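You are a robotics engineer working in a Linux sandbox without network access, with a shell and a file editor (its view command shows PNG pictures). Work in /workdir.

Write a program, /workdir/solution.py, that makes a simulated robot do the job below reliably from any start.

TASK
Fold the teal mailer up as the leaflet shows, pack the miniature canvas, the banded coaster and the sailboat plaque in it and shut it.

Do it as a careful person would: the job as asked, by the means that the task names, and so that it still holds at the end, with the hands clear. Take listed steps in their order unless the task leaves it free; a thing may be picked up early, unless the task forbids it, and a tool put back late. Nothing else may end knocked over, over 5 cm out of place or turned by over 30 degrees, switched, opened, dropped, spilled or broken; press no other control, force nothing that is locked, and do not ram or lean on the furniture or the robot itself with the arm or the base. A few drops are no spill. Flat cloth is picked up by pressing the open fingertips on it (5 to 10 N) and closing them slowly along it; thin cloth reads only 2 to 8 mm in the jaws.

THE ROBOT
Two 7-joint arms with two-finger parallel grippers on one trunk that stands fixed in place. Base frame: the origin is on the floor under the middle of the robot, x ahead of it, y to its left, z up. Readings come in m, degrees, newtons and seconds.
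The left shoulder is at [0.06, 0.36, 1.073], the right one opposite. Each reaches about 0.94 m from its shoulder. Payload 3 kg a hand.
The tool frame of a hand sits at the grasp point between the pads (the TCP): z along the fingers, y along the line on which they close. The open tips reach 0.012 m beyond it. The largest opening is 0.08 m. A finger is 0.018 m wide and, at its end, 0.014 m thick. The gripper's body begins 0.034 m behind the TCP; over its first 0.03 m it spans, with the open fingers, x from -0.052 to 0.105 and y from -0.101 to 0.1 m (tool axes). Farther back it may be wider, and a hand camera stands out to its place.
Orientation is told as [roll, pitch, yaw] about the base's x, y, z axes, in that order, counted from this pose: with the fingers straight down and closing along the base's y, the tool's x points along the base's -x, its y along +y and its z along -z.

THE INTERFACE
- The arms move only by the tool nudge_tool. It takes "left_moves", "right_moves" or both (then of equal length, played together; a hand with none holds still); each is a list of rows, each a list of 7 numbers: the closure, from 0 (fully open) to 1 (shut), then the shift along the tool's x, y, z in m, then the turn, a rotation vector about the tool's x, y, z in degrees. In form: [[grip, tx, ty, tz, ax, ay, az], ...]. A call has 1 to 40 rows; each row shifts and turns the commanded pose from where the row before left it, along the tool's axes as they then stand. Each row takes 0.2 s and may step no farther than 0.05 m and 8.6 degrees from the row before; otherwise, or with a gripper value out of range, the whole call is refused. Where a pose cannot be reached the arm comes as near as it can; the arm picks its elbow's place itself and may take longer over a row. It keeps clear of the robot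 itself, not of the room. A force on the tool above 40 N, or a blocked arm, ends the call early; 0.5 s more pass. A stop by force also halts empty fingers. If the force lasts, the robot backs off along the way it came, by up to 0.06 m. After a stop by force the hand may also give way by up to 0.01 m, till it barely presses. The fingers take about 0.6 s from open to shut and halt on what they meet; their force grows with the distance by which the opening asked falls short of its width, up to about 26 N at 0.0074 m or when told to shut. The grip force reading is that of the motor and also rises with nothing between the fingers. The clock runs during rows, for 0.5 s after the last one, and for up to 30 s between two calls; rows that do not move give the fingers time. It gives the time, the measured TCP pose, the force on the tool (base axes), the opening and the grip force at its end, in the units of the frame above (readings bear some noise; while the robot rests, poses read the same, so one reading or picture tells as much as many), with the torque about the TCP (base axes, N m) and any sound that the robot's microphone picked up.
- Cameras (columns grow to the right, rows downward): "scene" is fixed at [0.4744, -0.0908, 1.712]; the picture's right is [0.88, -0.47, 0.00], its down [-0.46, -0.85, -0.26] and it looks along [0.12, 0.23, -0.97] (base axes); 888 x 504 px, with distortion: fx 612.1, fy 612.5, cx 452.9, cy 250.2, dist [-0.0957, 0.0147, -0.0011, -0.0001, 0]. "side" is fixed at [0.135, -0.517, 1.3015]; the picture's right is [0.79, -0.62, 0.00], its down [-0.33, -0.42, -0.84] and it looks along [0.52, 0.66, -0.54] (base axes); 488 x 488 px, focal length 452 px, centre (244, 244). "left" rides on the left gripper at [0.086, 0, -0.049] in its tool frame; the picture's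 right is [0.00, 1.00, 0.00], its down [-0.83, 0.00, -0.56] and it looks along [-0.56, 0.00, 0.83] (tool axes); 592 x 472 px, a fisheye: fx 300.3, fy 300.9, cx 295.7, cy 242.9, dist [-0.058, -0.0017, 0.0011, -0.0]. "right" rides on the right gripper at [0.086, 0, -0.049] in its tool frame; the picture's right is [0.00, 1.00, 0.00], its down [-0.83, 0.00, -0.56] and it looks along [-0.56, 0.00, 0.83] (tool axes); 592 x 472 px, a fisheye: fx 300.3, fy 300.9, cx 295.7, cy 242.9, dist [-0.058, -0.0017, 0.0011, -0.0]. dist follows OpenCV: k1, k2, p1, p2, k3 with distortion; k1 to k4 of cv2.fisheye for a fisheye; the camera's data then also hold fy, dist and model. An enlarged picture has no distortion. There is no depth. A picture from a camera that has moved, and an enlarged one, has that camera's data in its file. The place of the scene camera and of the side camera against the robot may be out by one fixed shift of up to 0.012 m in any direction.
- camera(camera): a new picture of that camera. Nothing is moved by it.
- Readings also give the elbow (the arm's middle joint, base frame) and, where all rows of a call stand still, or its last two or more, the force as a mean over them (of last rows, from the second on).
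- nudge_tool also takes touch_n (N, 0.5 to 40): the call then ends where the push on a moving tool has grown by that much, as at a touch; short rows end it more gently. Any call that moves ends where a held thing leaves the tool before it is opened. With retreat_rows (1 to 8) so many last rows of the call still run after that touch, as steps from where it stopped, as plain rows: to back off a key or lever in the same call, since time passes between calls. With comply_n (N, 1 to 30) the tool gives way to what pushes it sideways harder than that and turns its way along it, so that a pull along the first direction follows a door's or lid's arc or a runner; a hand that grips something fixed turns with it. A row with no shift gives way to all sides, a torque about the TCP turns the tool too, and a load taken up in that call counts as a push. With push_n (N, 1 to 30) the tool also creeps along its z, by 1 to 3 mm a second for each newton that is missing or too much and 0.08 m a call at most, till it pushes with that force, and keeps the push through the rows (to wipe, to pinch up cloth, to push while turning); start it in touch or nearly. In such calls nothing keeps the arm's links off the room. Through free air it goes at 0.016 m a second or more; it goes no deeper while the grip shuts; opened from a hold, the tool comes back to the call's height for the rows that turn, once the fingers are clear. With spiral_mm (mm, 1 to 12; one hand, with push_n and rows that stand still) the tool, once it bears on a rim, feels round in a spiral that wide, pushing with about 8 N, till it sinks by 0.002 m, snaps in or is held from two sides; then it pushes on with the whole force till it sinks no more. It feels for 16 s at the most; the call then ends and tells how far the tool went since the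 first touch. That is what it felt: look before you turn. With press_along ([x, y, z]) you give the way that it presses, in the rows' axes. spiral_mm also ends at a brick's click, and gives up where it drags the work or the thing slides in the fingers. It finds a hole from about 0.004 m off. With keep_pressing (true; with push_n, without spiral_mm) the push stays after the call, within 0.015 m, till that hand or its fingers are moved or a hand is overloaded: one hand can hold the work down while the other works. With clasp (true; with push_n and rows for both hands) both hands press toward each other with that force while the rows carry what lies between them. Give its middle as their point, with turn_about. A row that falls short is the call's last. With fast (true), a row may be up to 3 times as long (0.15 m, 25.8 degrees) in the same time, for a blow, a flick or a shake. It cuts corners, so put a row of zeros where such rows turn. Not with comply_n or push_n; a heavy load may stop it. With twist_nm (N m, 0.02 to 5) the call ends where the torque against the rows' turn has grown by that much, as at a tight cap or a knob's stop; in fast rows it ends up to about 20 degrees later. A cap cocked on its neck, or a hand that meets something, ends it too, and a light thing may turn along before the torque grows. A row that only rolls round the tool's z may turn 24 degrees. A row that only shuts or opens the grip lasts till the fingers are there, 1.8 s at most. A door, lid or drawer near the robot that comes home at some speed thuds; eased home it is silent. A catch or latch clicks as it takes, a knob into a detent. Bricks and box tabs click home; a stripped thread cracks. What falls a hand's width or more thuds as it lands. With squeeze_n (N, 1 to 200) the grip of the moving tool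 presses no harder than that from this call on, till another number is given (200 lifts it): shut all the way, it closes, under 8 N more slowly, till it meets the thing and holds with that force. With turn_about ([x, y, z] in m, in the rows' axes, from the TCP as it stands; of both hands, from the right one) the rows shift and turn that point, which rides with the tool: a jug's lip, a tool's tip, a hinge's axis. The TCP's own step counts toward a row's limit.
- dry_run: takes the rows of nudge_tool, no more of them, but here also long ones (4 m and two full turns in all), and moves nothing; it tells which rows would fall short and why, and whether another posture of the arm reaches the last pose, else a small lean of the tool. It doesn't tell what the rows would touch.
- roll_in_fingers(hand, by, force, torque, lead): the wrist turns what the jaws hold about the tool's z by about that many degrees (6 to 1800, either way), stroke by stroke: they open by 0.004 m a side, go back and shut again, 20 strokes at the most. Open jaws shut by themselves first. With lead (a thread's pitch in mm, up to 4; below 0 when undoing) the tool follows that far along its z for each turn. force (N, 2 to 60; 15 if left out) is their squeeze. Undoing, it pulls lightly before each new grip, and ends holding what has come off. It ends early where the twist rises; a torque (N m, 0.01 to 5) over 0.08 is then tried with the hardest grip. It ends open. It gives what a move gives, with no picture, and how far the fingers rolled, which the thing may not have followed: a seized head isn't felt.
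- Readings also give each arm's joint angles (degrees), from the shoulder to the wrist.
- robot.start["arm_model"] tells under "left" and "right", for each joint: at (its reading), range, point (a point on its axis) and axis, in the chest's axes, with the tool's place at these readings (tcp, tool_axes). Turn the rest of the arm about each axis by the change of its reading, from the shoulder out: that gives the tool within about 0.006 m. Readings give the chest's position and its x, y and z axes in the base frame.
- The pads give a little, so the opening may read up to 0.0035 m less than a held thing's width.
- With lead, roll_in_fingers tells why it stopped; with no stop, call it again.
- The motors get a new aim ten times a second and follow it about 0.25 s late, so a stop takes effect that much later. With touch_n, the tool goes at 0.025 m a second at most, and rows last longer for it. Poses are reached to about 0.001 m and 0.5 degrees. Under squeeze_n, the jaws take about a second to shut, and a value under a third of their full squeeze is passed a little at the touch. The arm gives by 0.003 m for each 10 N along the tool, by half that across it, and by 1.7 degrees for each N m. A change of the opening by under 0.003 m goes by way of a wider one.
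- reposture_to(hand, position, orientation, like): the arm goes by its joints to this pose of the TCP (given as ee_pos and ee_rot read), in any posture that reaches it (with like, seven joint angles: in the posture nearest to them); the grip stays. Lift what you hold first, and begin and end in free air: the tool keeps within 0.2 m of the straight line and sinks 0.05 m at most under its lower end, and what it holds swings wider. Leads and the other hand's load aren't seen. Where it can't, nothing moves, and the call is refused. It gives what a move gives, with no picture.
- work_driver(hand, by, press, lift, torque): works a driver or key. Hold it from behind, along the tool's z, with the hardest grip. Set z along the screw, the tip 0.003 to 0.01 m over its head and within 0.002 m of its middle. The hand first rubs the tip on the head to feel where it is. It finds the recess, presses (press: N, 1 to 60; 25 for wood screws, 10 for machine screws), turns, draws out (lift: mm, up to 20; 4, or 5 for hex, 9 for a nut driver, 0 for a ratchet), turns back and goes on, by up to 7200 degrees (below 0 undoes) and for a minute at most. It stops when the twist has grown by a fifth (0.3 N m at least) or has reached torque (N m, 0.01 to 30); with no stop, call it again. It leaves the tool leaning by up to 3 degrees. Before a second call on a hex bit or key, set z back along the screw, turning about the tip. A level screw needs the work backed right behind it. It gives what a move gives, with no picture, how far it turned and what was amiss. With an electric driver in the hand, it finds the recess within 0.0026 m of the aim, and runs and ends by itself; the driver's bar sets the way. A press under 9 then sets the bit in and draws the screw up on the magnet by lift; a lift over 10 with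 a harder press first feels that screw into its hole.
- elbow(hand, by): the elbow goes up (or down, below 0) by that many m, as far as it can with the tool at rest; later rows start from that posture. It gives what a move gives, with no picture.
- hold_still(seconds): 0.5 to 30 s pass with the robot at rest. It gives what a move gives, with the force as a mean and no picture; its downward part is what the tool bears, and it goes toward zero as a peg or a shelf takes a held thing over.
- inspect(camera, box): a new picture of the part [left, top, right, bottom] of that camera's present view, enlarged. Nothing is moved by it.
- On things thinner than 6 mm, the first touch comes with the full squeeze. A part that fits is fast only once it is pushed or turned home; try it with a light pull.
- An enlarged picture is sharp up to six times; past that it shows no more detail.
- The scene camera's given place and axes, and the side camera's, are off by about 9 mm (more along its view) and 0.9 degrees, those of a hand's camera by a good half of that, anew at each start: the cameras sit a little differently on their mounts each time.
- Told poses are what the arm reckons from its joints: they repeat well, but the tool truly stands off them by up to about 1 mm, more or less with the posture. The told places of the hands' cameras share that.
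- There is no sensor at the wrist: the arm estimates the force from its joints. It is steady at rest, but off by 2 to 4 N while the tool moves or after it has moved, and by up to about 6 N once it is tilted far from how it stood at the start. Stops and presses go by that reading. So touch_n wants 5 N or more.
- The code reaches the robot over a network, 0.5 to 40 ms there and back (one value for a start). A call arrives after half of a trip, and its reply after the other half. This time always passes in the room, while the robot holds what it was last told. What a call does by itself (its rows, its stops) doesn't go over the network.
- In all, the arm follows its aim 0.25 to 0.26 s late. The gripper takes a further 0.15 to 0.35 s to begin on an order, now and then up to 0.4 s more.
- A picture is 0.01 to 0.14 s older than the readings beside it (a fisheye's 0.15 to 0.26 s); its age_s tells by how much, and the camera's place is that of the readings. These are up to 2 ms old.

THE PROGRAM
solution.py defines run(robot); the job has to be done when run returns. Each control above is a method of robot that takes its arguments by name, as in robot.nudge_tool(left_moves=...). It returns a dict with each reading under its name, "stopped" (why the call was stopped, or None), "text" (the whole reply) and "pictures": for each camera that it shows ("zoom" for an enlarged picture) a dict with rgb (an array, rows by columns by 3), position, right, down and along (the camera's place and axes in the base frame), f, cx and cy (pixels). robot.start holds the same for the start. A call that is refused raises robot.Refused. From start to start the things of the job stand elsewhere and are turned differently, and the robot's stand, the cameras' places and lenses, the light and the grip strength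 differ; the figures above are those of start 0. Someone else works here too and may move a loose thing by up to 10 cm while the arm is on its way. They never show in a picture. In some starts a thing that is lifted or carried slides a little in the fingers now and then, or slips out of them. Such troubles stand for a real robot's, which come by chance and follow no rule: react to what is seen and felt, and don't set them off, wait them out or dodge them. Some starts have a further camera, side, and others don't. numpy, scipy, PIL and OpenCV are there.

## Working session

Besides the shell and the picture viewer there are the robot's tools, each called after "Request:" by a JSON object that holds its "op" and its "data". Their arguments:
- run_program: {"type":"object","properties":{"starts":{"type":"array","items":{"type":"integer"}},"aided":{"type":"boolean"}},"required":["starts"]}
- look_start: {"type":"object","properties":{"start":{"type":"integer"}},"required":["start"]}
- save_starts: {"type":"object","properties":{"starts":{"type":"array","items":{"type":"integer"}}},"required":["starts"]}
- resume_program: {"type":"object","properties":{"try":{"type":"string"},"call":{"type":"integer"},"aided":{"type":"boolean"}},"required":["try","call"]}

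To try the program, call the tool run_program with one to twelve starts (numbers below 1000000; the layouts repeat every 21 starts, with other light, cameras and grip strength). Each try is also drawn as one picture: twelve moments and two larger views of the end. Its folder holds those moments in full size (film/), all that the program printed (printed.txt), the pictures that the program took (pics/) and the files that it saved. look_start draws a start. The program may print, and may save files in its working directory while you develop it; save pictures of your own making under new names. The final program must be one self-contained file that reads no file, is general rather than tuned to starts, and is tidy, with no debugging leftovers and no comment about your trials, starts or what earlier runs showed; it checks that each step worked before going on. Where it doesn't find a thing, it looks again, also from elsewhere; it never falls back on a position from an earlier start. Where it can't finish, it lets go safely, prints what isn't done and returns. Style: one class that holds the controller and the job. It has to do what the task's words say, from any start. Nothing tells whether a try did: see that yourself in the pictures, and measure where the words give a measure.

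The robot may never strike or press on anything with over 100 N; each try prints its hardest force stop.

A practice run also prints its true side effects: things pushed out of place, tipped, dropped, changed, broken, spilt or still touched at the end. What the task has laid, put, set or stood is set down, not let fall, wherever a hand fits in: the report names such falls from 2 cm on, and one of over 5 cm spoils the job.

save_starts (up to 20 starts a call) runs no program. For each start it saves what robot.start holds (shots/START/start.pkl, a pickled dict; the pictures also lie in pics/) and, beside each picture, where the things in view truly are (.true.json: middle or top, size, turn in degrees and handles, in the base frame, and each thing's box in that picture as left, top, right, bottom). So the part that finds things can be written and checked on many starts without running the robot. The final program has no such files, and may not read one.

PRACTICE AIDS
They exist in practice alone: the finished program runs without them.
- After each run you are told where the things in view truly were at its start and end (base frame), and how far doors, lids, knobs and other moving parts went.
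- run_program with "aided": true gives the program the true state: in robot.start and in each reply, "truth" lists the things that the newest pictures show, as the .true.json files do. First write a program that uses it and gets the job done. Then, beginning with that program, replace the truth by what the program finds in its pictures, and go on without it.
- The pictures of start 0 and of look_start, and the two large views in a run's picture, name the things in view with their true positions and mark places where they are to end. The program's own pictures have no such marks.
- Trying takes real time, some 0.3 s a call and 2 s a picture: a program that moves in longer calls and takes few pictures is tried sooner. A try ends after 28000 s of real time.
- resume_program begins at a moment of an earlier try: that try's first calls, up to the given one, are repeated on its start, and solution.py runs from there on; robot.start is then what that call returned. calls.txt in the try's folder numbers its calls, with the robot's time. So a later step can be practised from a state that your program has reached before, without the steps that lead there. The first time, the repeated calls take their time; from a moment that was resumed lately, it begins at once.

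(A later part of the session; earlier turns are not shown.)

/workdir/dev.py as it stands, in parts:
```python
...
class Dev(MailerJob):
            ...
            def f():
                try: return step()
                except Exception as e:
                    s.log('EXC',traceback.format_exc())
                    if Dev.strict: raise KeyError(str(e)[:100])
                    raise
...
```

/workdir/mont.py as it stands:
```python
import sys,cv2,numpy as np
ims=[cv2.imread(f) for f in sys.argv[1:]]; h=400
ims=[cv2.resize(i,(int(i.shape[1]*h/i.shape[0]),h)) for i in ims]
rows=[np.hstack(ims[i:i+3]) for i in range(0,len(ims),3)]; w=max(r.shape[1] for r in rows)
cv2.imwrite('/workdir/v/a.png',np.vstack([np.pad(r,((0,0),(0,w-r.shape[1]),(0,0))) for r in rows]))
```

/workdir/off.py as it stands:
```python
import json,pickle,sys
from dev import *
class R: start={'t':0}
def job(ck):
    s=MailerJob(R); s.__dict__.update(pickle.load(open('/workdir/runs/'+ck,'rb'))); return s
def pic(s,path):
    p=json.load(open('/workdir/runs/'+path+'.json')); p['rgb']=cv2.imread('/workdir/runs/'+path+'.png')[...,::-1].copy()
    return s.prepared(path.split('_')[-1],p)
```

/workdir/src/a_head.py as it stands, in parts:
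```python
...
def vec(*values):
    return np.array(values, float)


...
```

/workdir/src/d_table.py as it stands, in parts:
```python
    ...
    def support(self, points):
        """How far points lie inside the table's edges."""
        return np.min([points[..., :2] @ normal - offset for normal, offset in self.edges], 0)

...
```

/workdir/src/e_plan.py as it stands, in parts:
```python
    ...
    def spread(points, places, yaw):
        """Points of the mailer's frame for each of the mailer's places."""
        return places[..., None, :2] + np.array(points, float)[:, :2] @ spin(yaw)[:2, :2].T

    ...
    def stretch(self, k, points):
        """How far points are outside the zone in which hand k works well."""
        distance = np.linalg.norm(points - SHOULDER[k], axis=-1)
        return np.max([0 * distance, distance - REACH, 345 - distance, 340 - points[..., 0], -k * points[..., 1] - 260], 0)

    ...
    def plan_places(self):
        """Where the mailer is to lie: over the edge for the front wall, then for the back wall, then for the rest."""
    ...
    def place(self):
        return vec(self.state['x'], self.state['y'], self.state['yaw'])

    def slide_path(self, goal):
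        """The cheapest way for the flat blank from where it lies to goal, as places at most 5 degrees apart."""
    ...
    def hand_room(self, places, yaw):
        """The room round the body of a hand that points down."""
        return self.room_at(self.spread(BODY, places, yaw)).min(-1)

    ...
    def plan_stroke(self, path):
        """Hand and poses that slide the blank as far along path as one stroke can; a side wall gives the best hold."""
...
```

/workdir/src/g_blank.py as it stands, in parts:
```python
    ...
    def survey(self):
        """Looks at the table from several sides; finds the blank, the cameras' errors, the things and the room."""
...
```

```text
truly, at the start (base frame, m): teal mailer middle [0.497, 0.156, 0.741], turned -66.0 degrees; miniature canvas middle [0.676, -0.109, 0.748], turned -105.0 degrees; teal mailer inside top [0.501, 0.157, 0.743], turned -66.0 degrees; banded coaster middle [0.723, -0.016, 0.748], turned -7.0 degrees; sailboat plaque middle [0.465, -0.127, 0.749], turned -78.0 degrees; teal mailer left back ear middle [0.527, 0.295, 0.741], turned to 0.0 degrees (shut 90.0, open 0.0); teal mailer left lid wing middle [0.61, 0.32, 0.741], turned to 0.0 degrees (shut 90.0, open 0.0); top knob middle [0.47, 0.464, 0.76], turned -90.0 degrees; teal mailer left wall top middle [0.433, 0.297, 0.741], turned to 0.0 degrees (shut 90.0, open 0.0); teal mailer left outer wall middle [0.447, 0.267, 0.741], turned to -0.0 degrees (shut 90.0, open 0.0); teal mailer left inner wall middle [0.42, 0.326, 0.741], turned to 0.0 degrees (shut 90.0, open 0.0); teal mailer back wall middle [0.575, 0.191, 0.741], turned to -0.0 degrees (shut 90.0, open 0.0); spacer tube middle [0.47, 0.538, 0.787], turned -90.0 degrees; teal mailer lid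 middle [0.652, 0.226, 0.741], turned to -0.0 degrees (shut 90.0, open 0.0); holed disc middle [0.635, 0.459, 0.75], turned -90.0 degrees; teal mailer right inner wall middle [0.575, -0.014, 0.741], turned to 0.0 degrees (shut 90.0, open 0.0)
truly, at the end (base frame, m): teal mailer middle [0.49, 0.071, 0.741], turned -91.0 degrees; miniature canvas middle [0.488, 0.11, 0.751], turned -180.0 degrees; teal mailer inside top [0.494, 0.071, 0.743], turned -91.0 degrees; banded coaster middle [0.511, 0.03, 0.751], turned -11.0 degrees; sailboat plaque middle [0.46, 0.037, 0.752], turned -90.0 degrees; holed disc middle [0.635, 0.459, 0.75], turned -90.0 degrees; spacer tube middle [0.47, 0.538, 0.787], turned -90.0 degrees; top knob middle [0.47, 0.464, 0.76], turned -90.0 degrees; cast iron foot middle [0.615, 0.612, 0.819], turned -90.0 degrees; ball ring middle [0.47, 0.612, 0.76], turned -90.0 degrees; peg board middle [0.47, 0.612, 0.753], turned -90.0 degrees; bearing washer middle [0.47, 0.686, 0.759], turned -90.0 degrees; brush carousel leaflet middle [0.898, 0.612, 0.873], turned -90.0 degrees; teal mailer left wall top middle [0.492, 0.161, 0.8], turned to 87.8 degrees (shut 90.0, open 0.0); teal mailer left back ear middle [0.523, 0.161, 0.769], turned to 89.5 degrees (shut 90.0, open 0.0); teal mailer left outer wall middle [0.492, 0.165, 0.771], turned to 89.5 degrees (shut 90.0, open 0.0)
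truly, parts that move: teal mailer left back ear turns from 90 (shut) to 0 (open) degrees: 0 at the start, -0.2 to 131.4 on the way, 89.5 at the end; teal mailer left lid wing turns from 90 (shut) to 0 (open) degrees: 0 at the start, -0.3 to 172 on the way, 94.1 at the end; teal mailer left wall top turns from 90 (shut) to 0 (open) degrees: 0 at the start, -1.6 to 95.7 on the way, 87.8 at the end; teal mailer left outer wall turns from 90 (shut) to 0 (open) degrees: -0 at the start, -1.4 to 90.4 on the way, 89.5 at the end; teal mailer left inner wall turns from 90 (shut) to 0 (open) degrees: 0 at the start, -1 to 106.7 on the way, 91.4 at the end; teal mailer back wall turns from 90 (shut) to 0 (open) degrees: -0 at the start, -0 to 91.5 on the way, 90.9 at the end; teal mailer lid turns from 90 (shut) to 0 (open) degrees: -0 at the start, -0 to 91.5 on the way, 91.5 at the end; teal mailer right inner wall turns from 90 (shut) to 0 (open) degrees: 0 at the start, 0 to 125.4 on the way, 93.9 at the end
The mailer is folded, packed and shut.

start 119: the program ran to its end; ended at 763 s after 488 calls; force stops 0; side effects: none; picture: runs/133_start119/film.png
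truly, at the start (base frame, m): teal mailer middle [0.491, 0.142, 0.741], turned 160.0 degrees; miniature canvas middle [0.716, -0.147, 0.748], turned 81.0 degrees; teal mailer inside top [0.49, 0.138, 0.743], turned 160.0 degrees; banded coaster middle [0.659, -0.045, 0.748], turned 147.0 degrees; sailboat plaque middle [0.357, -0.169, 0.749], turned -159.0 degrees; teal mailer front wall middle [0.52, 0.222, 0.741], turned to 0.0 degrees (shut 90.0, open 0.0); teal mailer left front ear middle [0.628, 0.182, 0.741], turned to -0.0 degrees (shut 90.0, open 0.0); teal mailer right front ear middle [0.411, 0.259, 0.741], turned to -0.0 degrees (shut 90.0, open 0.0); teal mailer left outer wall middle [0.607, 0.1, 0.741], turned to -0.0 degrees (shut 90.0, open 0.0); teal mailer back wall middle [0.462, 0.061, 0.741], turned to -0.0 degrees (shut 90.0, open 0.0); teal mailer right outer wall middle [0.376, 0.183, 0.741], turned to -0.0 degrees (shut 90.0, open 0.0); teal mailer left wall top middle [0.637, 0.089, 0.741], turned to 0.0 degrees (shut 90.0, open 0.0); teal mailer right wall top middle [0.345, 0.194, 0.741], turned to 0.0 degrees (shut 90.0, open 0.0); teal mailer left back ear middle [0.571, 0.024, 0.741], turned to 0.0 degrees (shut 90.0, open 0.0); teal mailer right back ear middle [0.355, 0.101, 0.741], turned to 0.0 degrees (shut 90.0, open 0.0); teal mailer left inner wall middle [0.667, 0.079, 0.741], turned to 0.0 degrees (shut 90.0, open 0.0)
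truly, at the end (base frame, m): teal mailer middle [0.491, 0.082, 0.741], turned -92.0 degrees; miniature canvas middle [0.496, 0.119, 0.751], turned 1.0 degrees; teal mailer inside top [0.495, 0.082, 0.743], turned -92.0 degrees; banded coaster middle [0.513, 0.039, 0.751], turned 149.0 degrees; sailboat plaque middle [0.468, 0.049, 0.752], turned -92.0 degrees; holed disc middle [0.535, 0.459, 0.75], turned -90.0 degrees; brush carousel leaflet middle [0.798, 0.612, 0.873], turned -90.0 degrees; cast iron foot middle [0.515, 0.612, 0.819], turned -90.0 degrees; spacer tube middle [0.37, 0.538, 0.787], turned -90.0 degrees; top knob middle [0.37, 0.464, 0.76], turned -90.0 degrees; teal mailer left wall top middle [0.495, 0.172, 0.8], turned to 88.8 degrees (shut 90.0, open 0.0); ball ring middle [0.37, 0.612, 0.76], turned -90.0 degrees; teal mailer left back ear middle [0.526, 0.17, 0.769], turned to 89.5 degrees (shut 90.0, open 0.0); peg board middle [0.37, 0.612, 0.753], turned -90.0 degrees; teal mailer left outer wall middle [0.495, 0.175, 0.771], turned to 89.5 degrees (shut 90.0, open 0.0); teal mailer left inner wall middle [0.495, 0.168, 0.771], turned to 90.5 degrees (shut 90.0, open 0.0)
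truly, parts that move: teal mailer front wall turns from 90 (shut) to 0 (open) degrees: 0 at the start, -36.4 to 142 on the way, 88.9 at the end; teal mailer left front ear turns from 90 (shut) to 0 (open) degrees: -0 at the start, -11.8 to 134.1 on the way, 89.5 at the end; teal mailer right front ear turns from 90 (shut) to 0 (open) degrees: -0 at the start, -11.8 to 135.2 on the way, 89.5 at the end; teal mailer left outer wall turns from 90 (shut) to 0 (open) degrees: -0 at the start, -4.7 to 90.4 on the way, 89.5 at the end; teal mailer back wall turns from 90 (shut) to 0 (open) degrees: -0 at the start, -0 to 91.5 on the way, 91.3 at the end; teal mailer right outer wall turns from 90 (shut) to 0 (open) degrees: -0 at the start, -1.6 to 90.5 on the way, 89.6 at the end; teal mailer left wall top turns from 90 (shut) to 0 (open) degrees: 0 at the start, -0.8 to 97.3 on the way, 88.8 at the end; teal mailer right wall top turns from 90 (shut) to 0 (open) degrees: 0 at the start, -0.5 to 80.5 on the way, 79.4 at the end
The mailer is folded, packed and shut.

start 120: the program ran to its end; ended at 651 s after 450 calls; force stops 0; side effects: none; picture: runs/133_start120/film.png
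truly, at the start (base frame, m): teal mailer middle [0.627, 0.126, 0.741], turned -135.0 degrees; miniature canvas middle [0.643, -0.197, 0.748], turned -137.0 degrees; teal mailer inside top [0.63, 0.124, 0.743], turned -135.0 degrees; banded coaster middle [0.539, -0.149, 0.748], turned 45.0 degrees; sailboat plaque middle [0.46, -0.086, 0.749], turned 117.0 degrees; teal mailer front wall middle [0.567, 0.187, 0.741], turned to 0.0 degrees (shut 90.0, open 0.0); teal mailer right lid wing middle [0.675, -0.067, 0.741], turned to 0.0 degrees (shut 90.0, open 0.0); teal mailer left front ear middle [0.648, 0.267, 0.741], turned to -0.0 degrees (shut 90.0, open 0.0); teal mailer right front ear middle [0.486, 0.104, 0.741], turned to -0.0 degrees (shut 90.0, open 0.0); teal mailer right back ear middle [0.606, -0.014, 0.741], turned to 0.0 degrees (shut 90.0, open 0.0); teal mailer right inner wall middle [0.495, -0.006, 0.741], turned to 0.0 degrees (shut 90.0, open 0.0); teal mailer left outer wall middle [0.713, 0.213, 0.741], turned to -0.0 degrees (shut 90.0, open 0.0); teal mailer right wall top middle [0.518, 0.017, 0.741], turned to 0.0 degrees (shut 90.0, open 0.0); teal mailer right outer wall middle [0.541, 0.04, 0.741], turned to -0.0 degrees (shut 90.0, open 0.0); second light switch rocker middle [0.829, -0.494, 1.193], turned to 7.0 degrees (shut -7.0, open 7.0); light switch rocker middle [0.848, -0.475, 1.193], turned to 7.0 degrees (shut -7.0, open 7.0)
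truly, at the end (base frame, m): teal mailer middle [0.535, 0.044, 0.741], turned -93.0 degrees; miniature canvas middle [0.543, 0.082, 0.751], turned 177.0 degrees; teal mailer inside top [0.539, 0.043, 0.743], turned -93.0 degrees; banded coaster middle [0.558, 0.003, 0.751], turned 40.0 degrees; sailboat plaque middle [0.508, 0.016, 0.752], turned 86.0 degrees; second light switch rocker middle [0.829, -0.494, 1.193], turned to 7.0 degrees (shut -7.0, open 7.0); light switch rocker middle [0.848, -0.475, 1.193], turned to 7.0 degrees (shut -7.0, open 7.0); top knob middle [0.873, 0.42, 0.76], turned -135.0 degrees; spacer tube middle [0.925, 0.472, 0.787], turned -135.0 degrees; teal mailer left wall top middle [0.54, 0.134, 0.8], turned to 89.0 degrees (shut 90.0, open 0.0); teal mailer left outer wall middle [0.54, 0.137, 0.771], turned to 89.5 degrees (shut 90.0, open 0.0); teal mailer left back ear middle [0.572, 0.132, 0.77], turned to 89.5 degrees (shut 90.0, open 0.0); teal mailer left inner wall middle [0.539, 0.13, 0.771], turned to 90.3 degrees (shut 90.0, open 0.0); teal mailer left lid wing middle [0.542, 0.124, 0.776], turned to 93.0 degrees (shut 90.0, open 0.0); teal mailer left front ear middle [0.507, 0.135, 0.77], turned to 89.5 degrees (shut 90.0, open 0.0)
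truly, parts that move: teal mailer front wall turns from 90 (shut) to 0 (open) degrees: 0 at the start, -36.2 to 145.1 on the way, 88.7 at the end; teal mailer right lid wing turns from 90 (shut) to 0 (open) degrees: 0 at the start, -7 to 172 on the way, 103.2 at the end; teal mailer left front ear turns from 90 (shut) to 0 (open) degrees: -0 at the start, -18.9 to 133.6 on the way, 89.5 at the end; teal mailer right front ear turns from 90 (shut) to 0 (open) degrees: -0 at the start, -18.9 to 135 on the way, 89.5 at the end; teal mailer right back ear turns from 90 (shut) to 0 (open) degrees: 0 at the start, -0.2 to 132 on the way, 89.5 at the end; teal mailer right inner wall turns from 90 (shut) to 0 (open) degrees: 0 at the start, -0.5 to 123.9 on the way, 97.6 at the end; teal mailer left outer wall turns from 90 (shut) to 0 (open) degrees: -0 at the start, -1.8 to 90.4 on the way, 89.5 at the end; teal mailer right wall top turns from 90 (shut) to 0 (open) degrees: 0 at the start, -0.9 to 82.5 on the way, 81.6 at the end
The mailer is folded, packed and shut.

start 123: the program ran to its end; ended at 693 s after 468 calls; force stops 0; side effects: none; picture: runs/133_start123/film.png
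truly, at the start (base frame, m): teal mailer middle [0.602, 0.091, 0.741], turned -128.0 degrees; miniature canvas middle [0.639, -0.168, 0.748], turned -139.0 degrees; teal mailer inside top [0.605, 0.088, 0.743], turned -128.0 degrees; banded coaster middle [0.552, -0.208, 0.748], turned -58.0 degrees; sailboat plaque middle [0.426, 0.029, 0.749], turned -66.0 degrees; teal mailer left front ear middle [0.607, 0.233, 0.741], turned to -0.0 degrees (shut 90.0, open 0.0); teal mailer right inner wall middle [0.487, -0.056, 0.741], turned to 0.0 degrees (shut 90.0, open 0.0); teal mailer left outer wall middle [0.678, 0.187, 0.741], turned to -0.0 degrees (shut 90.0, open 0.0); teal mailer left wall top middle [0.698, 0.213, 0.741], turned to 0.0 degrees (shut 90.0, open 0.0); teal mailer right back ear middle [0.598, -0.051, 0.741], turned to 0.0 degrees (shut 90.0, open 0.0); teal mailer left inner wall middle [0.718, 0.238, 0.741], turned to 0.0 degrees (shut 90.0, open 0.0); teal mailer right wall top middle [0.507, -0.031, 0.741], turned to 0.0 degrees (shut 90.0, open 0.0); teal mailer right lid wing middle [0.673, -0.096, 0.741], turned to 0.0 degrees (shut 90.0, open 0.0); teal mailer right outer wall middle [0.527, -0.005, 0.741], turned to -0.0 degrees (shut 90.0, open 0.0); teal mailer front wall middle [0.535, 0.144, 0.741], turned to 0.0 degrees (shut 90.0, open 0.0); teal mailer left back ear middle [0.739, 0.129, 0.741], turned to 0.0 degrees (shut 90.0, open 0.0)
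truly, at the end (base frame, m): teal mailer middle [0.535, 0.039, 0.741], turned -91.0 degrees; miniature canvas middle [0.538, 0.077, 0.751], turned -180.0 degrees; teal mailer inside top [0.539, 0.039, 0.743], turned -91.0 degrees; banded coaster middle [0.56, -0.003, 0.751], turned -63.0 degrees; sailboat plaque middle [0.504, 0.007, 0.752], turned -93.0 degrees; second light switch rocker middle [0.793, -0.53, 1.193], turned to 7.0 degrees (shut -7.0, open 7.0); light switch rocker middle [0.812, -0.511, 1.193], turned to 7.0 degrees (shut -7.0, open 7.0); top knob middle [0.837, 0.385, 0.76], turned -135.0 degrees; spacer tube middle [0.89, 0.437, 0.787], turned -135.0 degrees; teal mailer left wall top middle [0.537, 0.129, 0.8], turned to 88.5 degrees (shut 90.0, open 0.0); teal mailer left outer wall middle [0.537, 0.133, 0.771], turned to 89.5 degrees (shut 90.0, open 0.0); teal mailer left back ear middle [0.568, 0.128, 0.769], turned to 89.5 degrees (shut 90.0, open 0.0); ball ring middle [0.942, 0.489, 0.76], turned -135.0 degrees; teal mailer left inner wall middle [0.537, 0.126, 0.771], turned to 90.8 degrees (shut 90.0, open 0.0); teal mailer left lid wing middle [0.538, 0.12, 0.776], turned to 93.7 degrees (shut 90.0, open 0.0); teal mailer left front ear middle [0.505, 0.13, 0.77], turned to 89.5 degrees (shut 90.0, open 0.0)
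truly, parts that move: teal mailer left front ear turns from 90 (shut) to 0 (open) degrees: -0 at the start, -11 to 133.4 on the way, 89.5 at the end; teal mailer right inner wall turns from 90 (shut) to 0 (open) degrees: 0 at the start, 0 to 123.2 on the way, 97.8 at the end; teal mailer left outer wall turns from 90 (shut) to 0 (open) degrees: -0 at the start, -2.1 to 90.4 on the way, 89.5 at the end; teal mailer left wall top turns from 90 (shut) to 0 (open) degrees: 0 at the start, -1.1 to 92.1 on the way, 88.5 at the end; teal mailer right back ear turns from 90 (shut) to 0 (open) degrees: 0 at the start, -0.2 to 131.5 on the way, 89.5 at the end; teal mailer left inner wall turns from 90 (shut) to 0 (open) degrees: 0 at the start, -1.6 to 105.9 on the way, 90.8 at the end; teal mailer right wall top turns from 90 (shut) to 0 (open) degrees: 0 at the start, -0.6 to 82.3 on the way, 81.4 at the end; teal mailer right lid wing turns from 90 (shut) to 0 (open) degrees: 0 at the start, -5.9 to 172 on the way, 103.2 at the end
The mailer is folded, packed and shut.

start 129: the program ran to its end; ended at 771 s after 507 calls; force stops 0; side effects: none; picture: runs/133_start129/film.png
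truly, at the start (base frame, m): teal mailer middle [0.465, 0.126, 0.741], turned 26.0 degrees; miniature canvas middle [0.7, -0.064, 0.748], turned 99.0 degrees; teal mailer inside top [0.464, 0.13, 0.743], turned 26.0 degrees; banded coaster middle [0.594, -0.056, 0.748], turned 111.0 degrees; sailboat plaque middle [0.509, -0.135, 0.749], turned -11.0 degrees; teal mailer right back ear middle [0.532, 0.252, 0.741], turned to 0.0 degrees (shut 90.0, open 0.0); teal mailer right outer wall middle [0.575, 0.18, 0.741], turned to -0.0 degrees (shut 90.0, open 0.0); teal mailer right wall top middle [0.605, 0.194, 0.741], turned to 0.0 degrees (shut 90.0, open 0.0); teal mailer right inner wall middle [0.633, 0.208, 0.741], turned to 0.0 degrees (shut 90.0, open 0.0); teal mailer back wall middle [0.428, 0.203, 0.741], turned to -0.0 degrees (shut 90.0, open 0.0); teal mailer right lid wing middle [0.483, 0.324, 0.741], turned to 0.0 degrees (shut 90.0, open 0.0); teal mailer right front ear middle [0.606, 0.101, 0.741], turned to -0.0 degrees (shut 90.0, open 0.0); teal mailer front wall middle [0.503, 0.049, 0.741], turned to 0.0 degrees (shut 90.0, open 0.0); teal mailer lid middle [0.391, 0.278, 0.741], turned to -0.0 degrees (shut 90.0, open 0.0); teal mailer left front ear middle [0.399, 0.0, 0.741], turned to -0.0 degrees (shut 90.0, open 0.0); teal mailer left back ear middle [0.325, 0.151, 0.741], turned to 0.0 degrees (shut 90.0, open 0.0)
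truly, at the end (base frame, m): teal mailer middle [0.487, 0.081, 0.741], turned -92.0 degrees; miniature canvas middle [0.488, 0.121, 0.751], turned 1.0 degrees; teal mailer inside top [0.491, 0.081, 0.743], turned -92.0 degrees; banded coaster middle [0.509, 0.04, 0.751], turned 114.0 degrees; sailboat plaque middle [0.458, 0.051, 0.752], turned -92.0 degrees; holed disc middle [0.585, 0.509, 0.75], turned -90.0 degrees; spacer tube middle [0.42, 0.588, 0.787], turned -90.0 degrees; top knob middle [0.42, 0.514, 0.76], turned -90.0 degrees; cast iron foot middle [0.565, 0.662, 0.819], turned -90.0 degrees; brush carousel leaflet middle [0.848, 0.662, 0.873], turned -90.0 degrees; ball ring middle [0.42, 0.662, 0.76], turned -90.0 degrees; teal mailer left wall top middle [0.49, 0.171, 0.8], turned to 86.8 degrees (shut 90.0, open 0.0); peg board middle [0.42, 0.662, 0.753], turned -90.0 degrees; teal mailer left back ear middle [0.521, 0.17, 0.769], turned to 89.5 degrees (shut 90.0, open 0.0); teal mailer left outer wall middle [0.49, 0.175, 0.771], turned to 89.5 degrees (shut 90.0, open 0.0); teal mailer left inner wall middle [0.49, 0.167, 0.771], turned to 92.5 degrees (shut 90.0, open 0.0)
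truly, parts that move: teal mailer right back ear turns from 90 (shut) to 0 (open) degrees: 0 at the start, 0 to 134.6 on the way, 89.5 at the end; teal mailer right outer wall turns from 90 (shut) to 0 (open) degrees: -0 at the start, -1.3 to 90.5 on the way, 89.6 at the end; teal mailer right wall top turns from 90 (shut) to 0 (open) degrees: 0 at the start, -0.4 to 80.6 on the way, 79.9 at the end; teal mailer right inner wall turns from 90 (shut) to 0 (open) degrees: 0 at the start, 0 to 123.8 on the way, 99.3 at the end; teal mailer back wall turns from 90 (shut) to 0 (open) degrees: -0 at the start, -0 to 91.5 on the way, 91 at the end; teal mailer right lid wing turns from 90 (shut) to 0 (open) degrees: 0 at the start, -5.9 to 172 on the way, 103.2 at the end; teal mailer right front ear turns from 90 (shut) to 0 (open) degrees: -0 at the start, -9.4 to 133.8 on the way, 89.5 at the end; teal mailer front wall turns from 90 (shut) to 0 (open) degrees: 0 at the start, -36 to 140.9 on the way, 89.1 at the end
The mailer is folded, packed and shut.
```

```bash
cd /workdir; P=runs/133_start112/pics; ls $P | grep scene.png | sed 's/_scene.png//' | tr '\n' ' '; set -- $(ls $P/*scene.png); python3 mont.py ${3} ${4} ${5} ${6} ${7} ${8} ${9} ${10} ${11}; python3 -c "
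import cv2;i=cv2.imread('v/a.png');cv2.imwrite('v/a.png',cv2.resize(i,None,fx=.8,fy=.8))"; sed -n 20,100p runs/133_start112/calls.txt | awk '{printf "%s:%s:%s ",$1,$2,substr($4,1,4)}'
```

```text
000 004 028 062 075 088 101 114 126 138 150 162 174 186 198 209 230 242 253 264 275 286 297 308 319 330 341 352 363 374 396 407 418 429 440 451 462 473 484 495 506 517 528 20:22.5:hold 21:22.5:came 22:26.8:nudg 23:27.8:hold 24:27.8:came 25:37.1:nudg 26:38.1:hold 27:38.1:came 28:39.3:nudg 29:40.3:hold 30:40.3:came 31:41.1:nudg 32:43.4:nudg 33:45.1:nudg 34:45.8:nudg 35:47.3:nudg 36:48.3:nudg 37:50.8:nudg 38:52.6:nudg 39:53.3:nudg 40:54.9:nudg 41:60.1:nudg 42:63.2:nudg 43:64.1:nudg 44:66.3:nudg 45:68.1:nudg 46:70.8:nudg 47:71.5:nudg 48:72.2:nudg 49:74.5:nudg 50:75.5:hold 51:75.5:came 52:75.6:came 53:78.9:nudg 54:79.8:nudg 55:82.1:nudg 56:83.9:nudg 57:85.8:nudg 58:86.5:nudg 59:87.2:nudg 60:89.5:nudg 61:90.5:hold 62:90.6:came 63:90.6:came 64:93.9:nudg 65:94.8:nudg 66:97.1:nudg 67:98.8:nudg 68:100.8:nudg 69:101.5:nudg 70:102.2:nudg 71:104.5:nudg 72:105.5:hold 73:105.5:came 74:105.6:came 75:109.0:nudg 76:109.9:nudg 77:112.1:nudg 78:113.9:nudg 79:115.8:nudg 80:116.5:nudg 81:117.3:nudg 82:119.6:nudg 83:120.6:hold 84:120.7:came 85:120.7:came 86:124.0:nudg 87:124.9:nudg 88:127.1:nudg 89:128.8:nudg 90:130.8:nudg 91:131.5:nudg 92:132.2:nudg 93:134.5:nudg 94:135.5:hold 95:135.6:came 96:135.6:came 97:139.0:nudg 98:139.9:nudg 99:142.4:nudg 100:144.1:nudg 
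```

View /workdir/v/a.png

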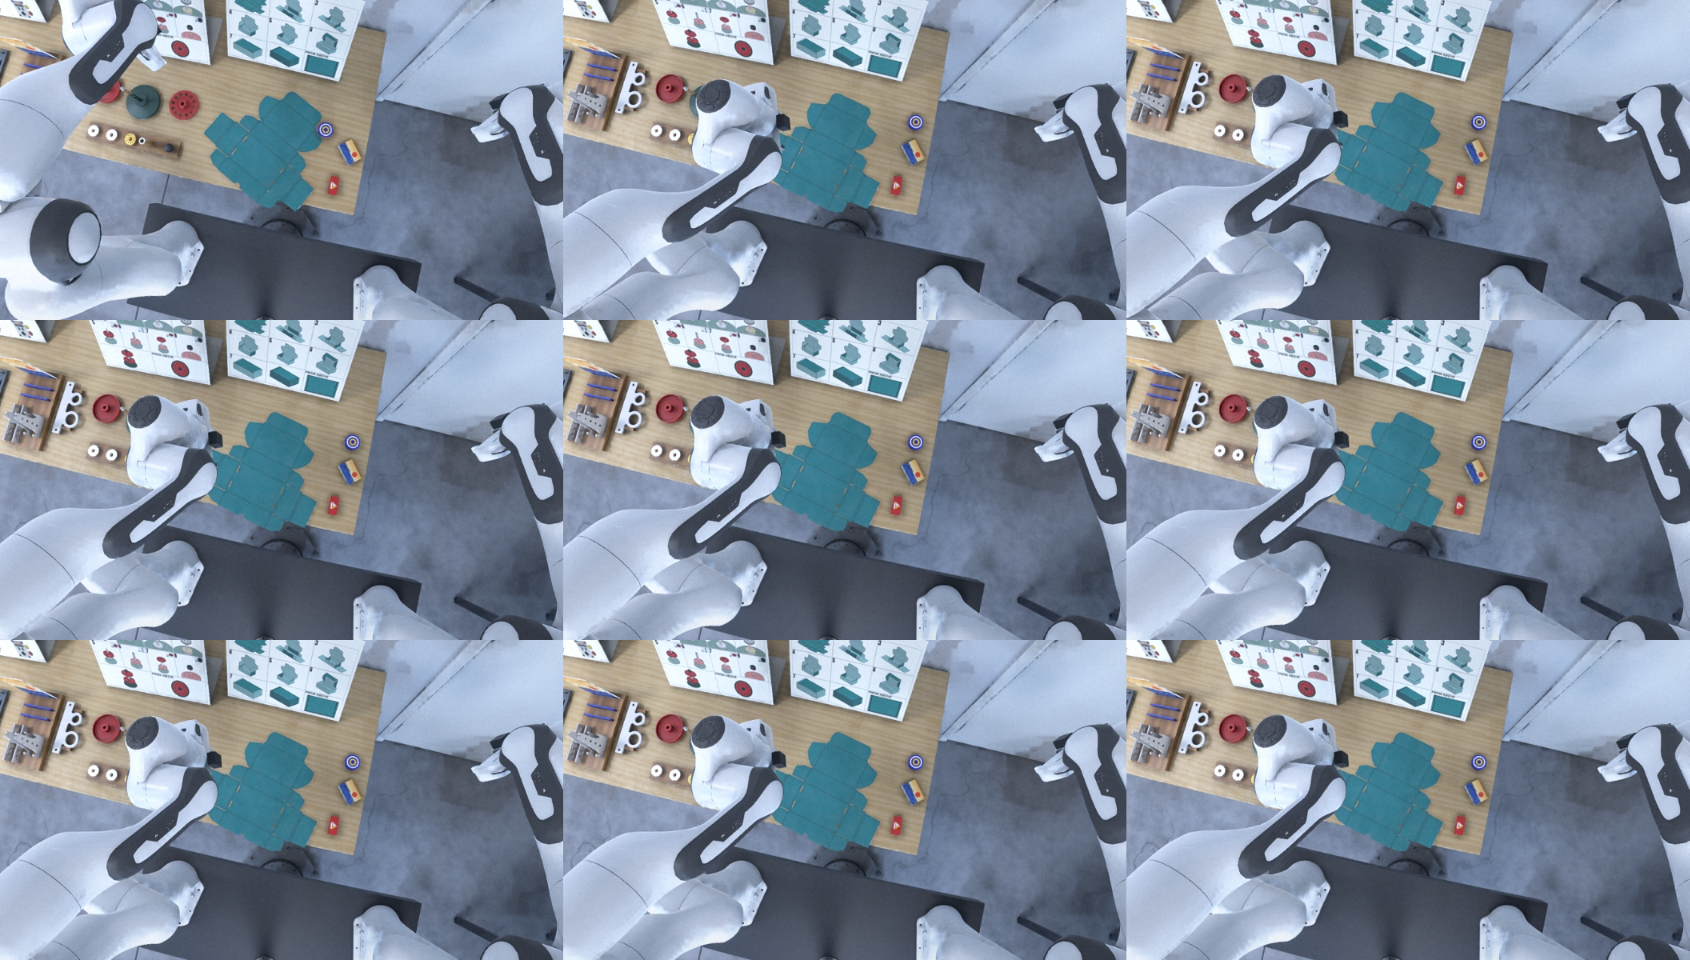

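View /workdir/runs/133_start119/film.png

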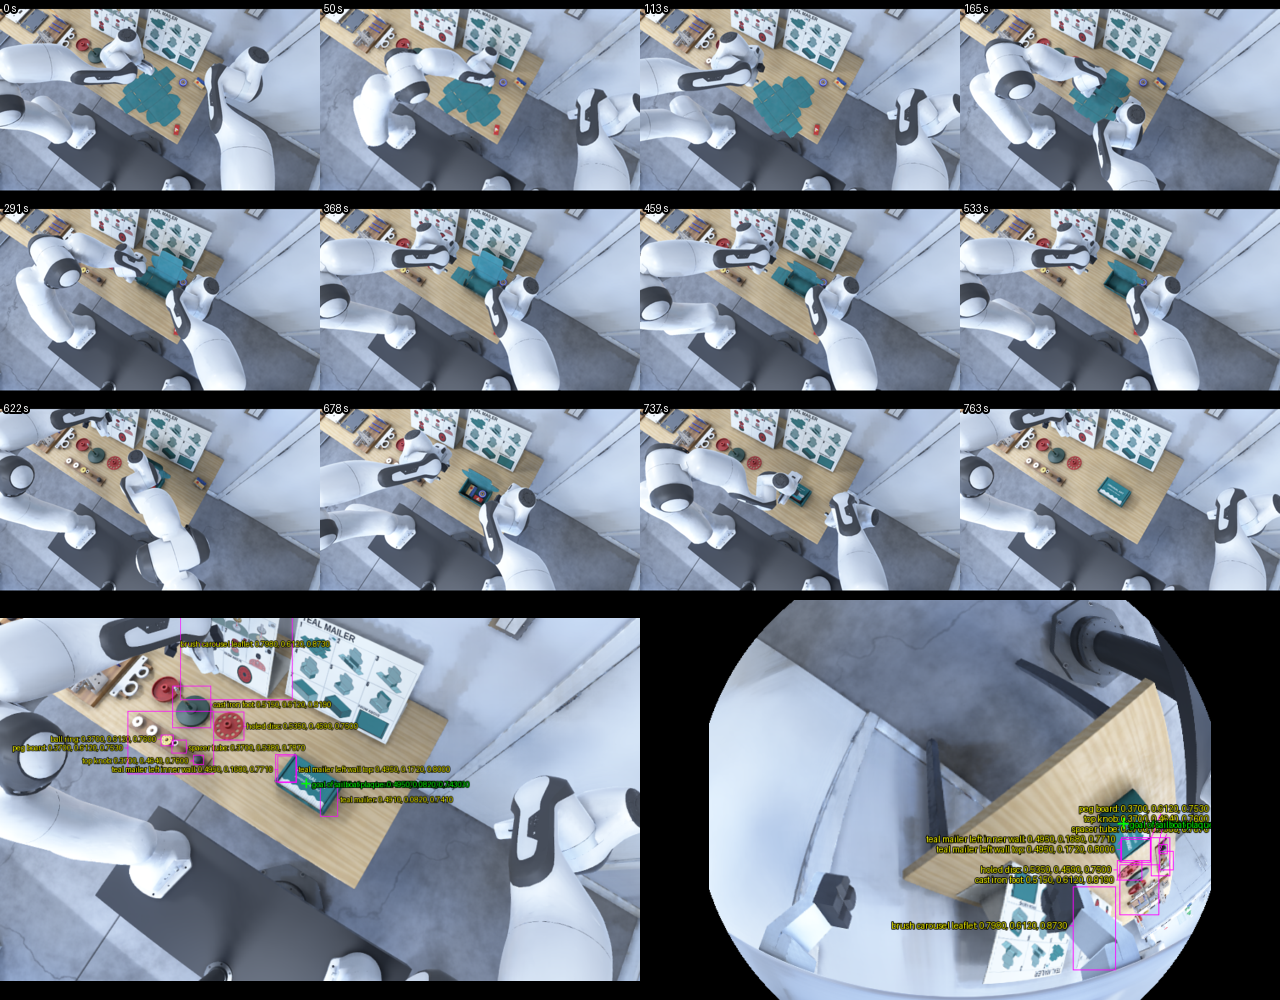

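```bash
cd /workdir; ls runs/133_start112/pics | grep png | head -14 | tr '\n' ' '; cat > t6.py <<'E'
from off import *
import glob
class Fake(MailerJob):
    def __init__(s,run):
        super().__init__(R); s.files=[f[14:-4] for f in sorted(glob.glob(f'/workdir/runs/{run}/pics/*.png')) if '000_' not in f]
    def snap(s,*c): return [pic(s,s.files.pop(0)) for _ in c]
    def move(s,*a,**k): pass
    def rest(s,*a): pass
s=Fake('133_start112'); s.survey(); s.plan_places()
print(s.place(),s.brink,s.pinned,s.bench,s.edges)
s.things['coaster']=vec(600,-150,0); s.state.update(x=370,y=150,yaw=-15)
pickle.dump({k:v for k,v in s.__dict__.items() if k not in('robot','now')},open('runs/ck112.pkl','wb'))
path=s.slide_path(s.brink); print(path)
k,poses=s.plan_stroke(path); print(k,np.array(poses))
for k in (1,-1):
  for x,y in ((0,122),(0,-122),(150,45),(150,-45)):
    print(k,x,y,[(round(float(s.stretch(k,(p:=s.spread([(x,y),(x+55,y),(x-55,y)],pl,pl[2]))[0]))),round(s.support(p[1:]).min()),round(float(s.hand_room(p[0],pl[2]+90))),round(float(s.hand_room(p[0],pl[2]-90)))) for pl in path[[0,3,5,7,-1]]])
E
python3 t6.py
```

```text
000_left.png 000_right.png 000_scene.png 000_side.png 002_left.png 003_right.png 004_scene.png 007_left.png 008_right.png 012_left.png 015_left.png 020_right.png 024_right.png 028_scene.png [394.2196 148.7401 -27.62  ] [369. 150.   0.] [370. 150.   0.] [550. 120.   0.] [(array([ 0., -1.]), np.float64(-647.5)), (array([1., 0.]), np.float64(282.5)), (array([0., 1.]), np.float64(-217.49999999999997))]
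[[370.     150.     -15.    ]
 [370.     150.     -15.    ]
 [370.     150.     -15.    ]
 [370.     150.     -15.    ]
 [370.     150.     -15.    ]
 [370.     150.     -11.25  ]
 [370.     150.      -7.5   ]
 [370.     150.      -3.75  ]
 [370.     150.       0.    ]
 [370.     150.       0.    ]
 [370.     150.       0.    ]
 [369.6667 150.       0.    ]
 [369.     150.       0.    ]]
1 [[ 402.9304  272.8981  757.4004 -105.       -4.1411  -15.4548   80.    ]
 [ 402.9304  272.8981  757.4004 -105.       -4.1411  -15.4548   80.    ]
 [ 402.9304  272.8981  757.4004 -105.       -4.1411  -15.4548   80.    ]
 [ 402.9304  272.8981  757.4004 -105.       -4.1411  -15.4548   80.    ]
 [ 402.9304  272.8981  757.4004 -105.       -4.1411  -15.4548   80.    ]
 [ 394.822   274.7887  757.4004 -101.25     -3.1214  -15.6926   80.    ]]
1 0 122 [(0, 66, 109, 67), (0, 66, 109, 67), (0, 57, 105, 59), (15, 41, 95, 52), (24, 32, 88, 52)]
1 0 -122 [(2, 3, 55, 55), (2, 3, 55, 55), (0, 10, 62, 62), (0, 25, 78, 78), (0, 32, 88, 88)]
1 150 45 [(0, 191, 122, 122), (0, 191, 122, 122), (0, 189, 123, 123), (0, 185, 128, 115), (0, 182, 131, 105)]
1 150 -45 [(0, 168, 142, 142), (0, 168, 142, 142), (0, 172, 138, 138), (0, 179, 130, 130), (0, 182, 128, 128)]
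-1 0 122 [(8, 66, 109, 67), (8, 66, 109, 67), (10, 57, 105, 59), (12, 41, 95, 52), (12, 32, 88, 52)]
-1 0 -122 [(2, 3, 55, 55), (2, 3, 55, 55), (0, 10, 62, 62), (0, 25, 78, 78), (0, 32, 88, 88)]
-1 150 45 [(0, 191, 122, 122), (0, 191, 122, 122), (0, 189, 123, 123), (0, 185, 128, 115), (0, 182, 131, 105)]
-1 150 -45 [(0, 168, 142, 142), (0, 168, 142, 142), (0, 172, 138, 138), (0, 179, 130, 130), (0, 182, 128, 128)]
```

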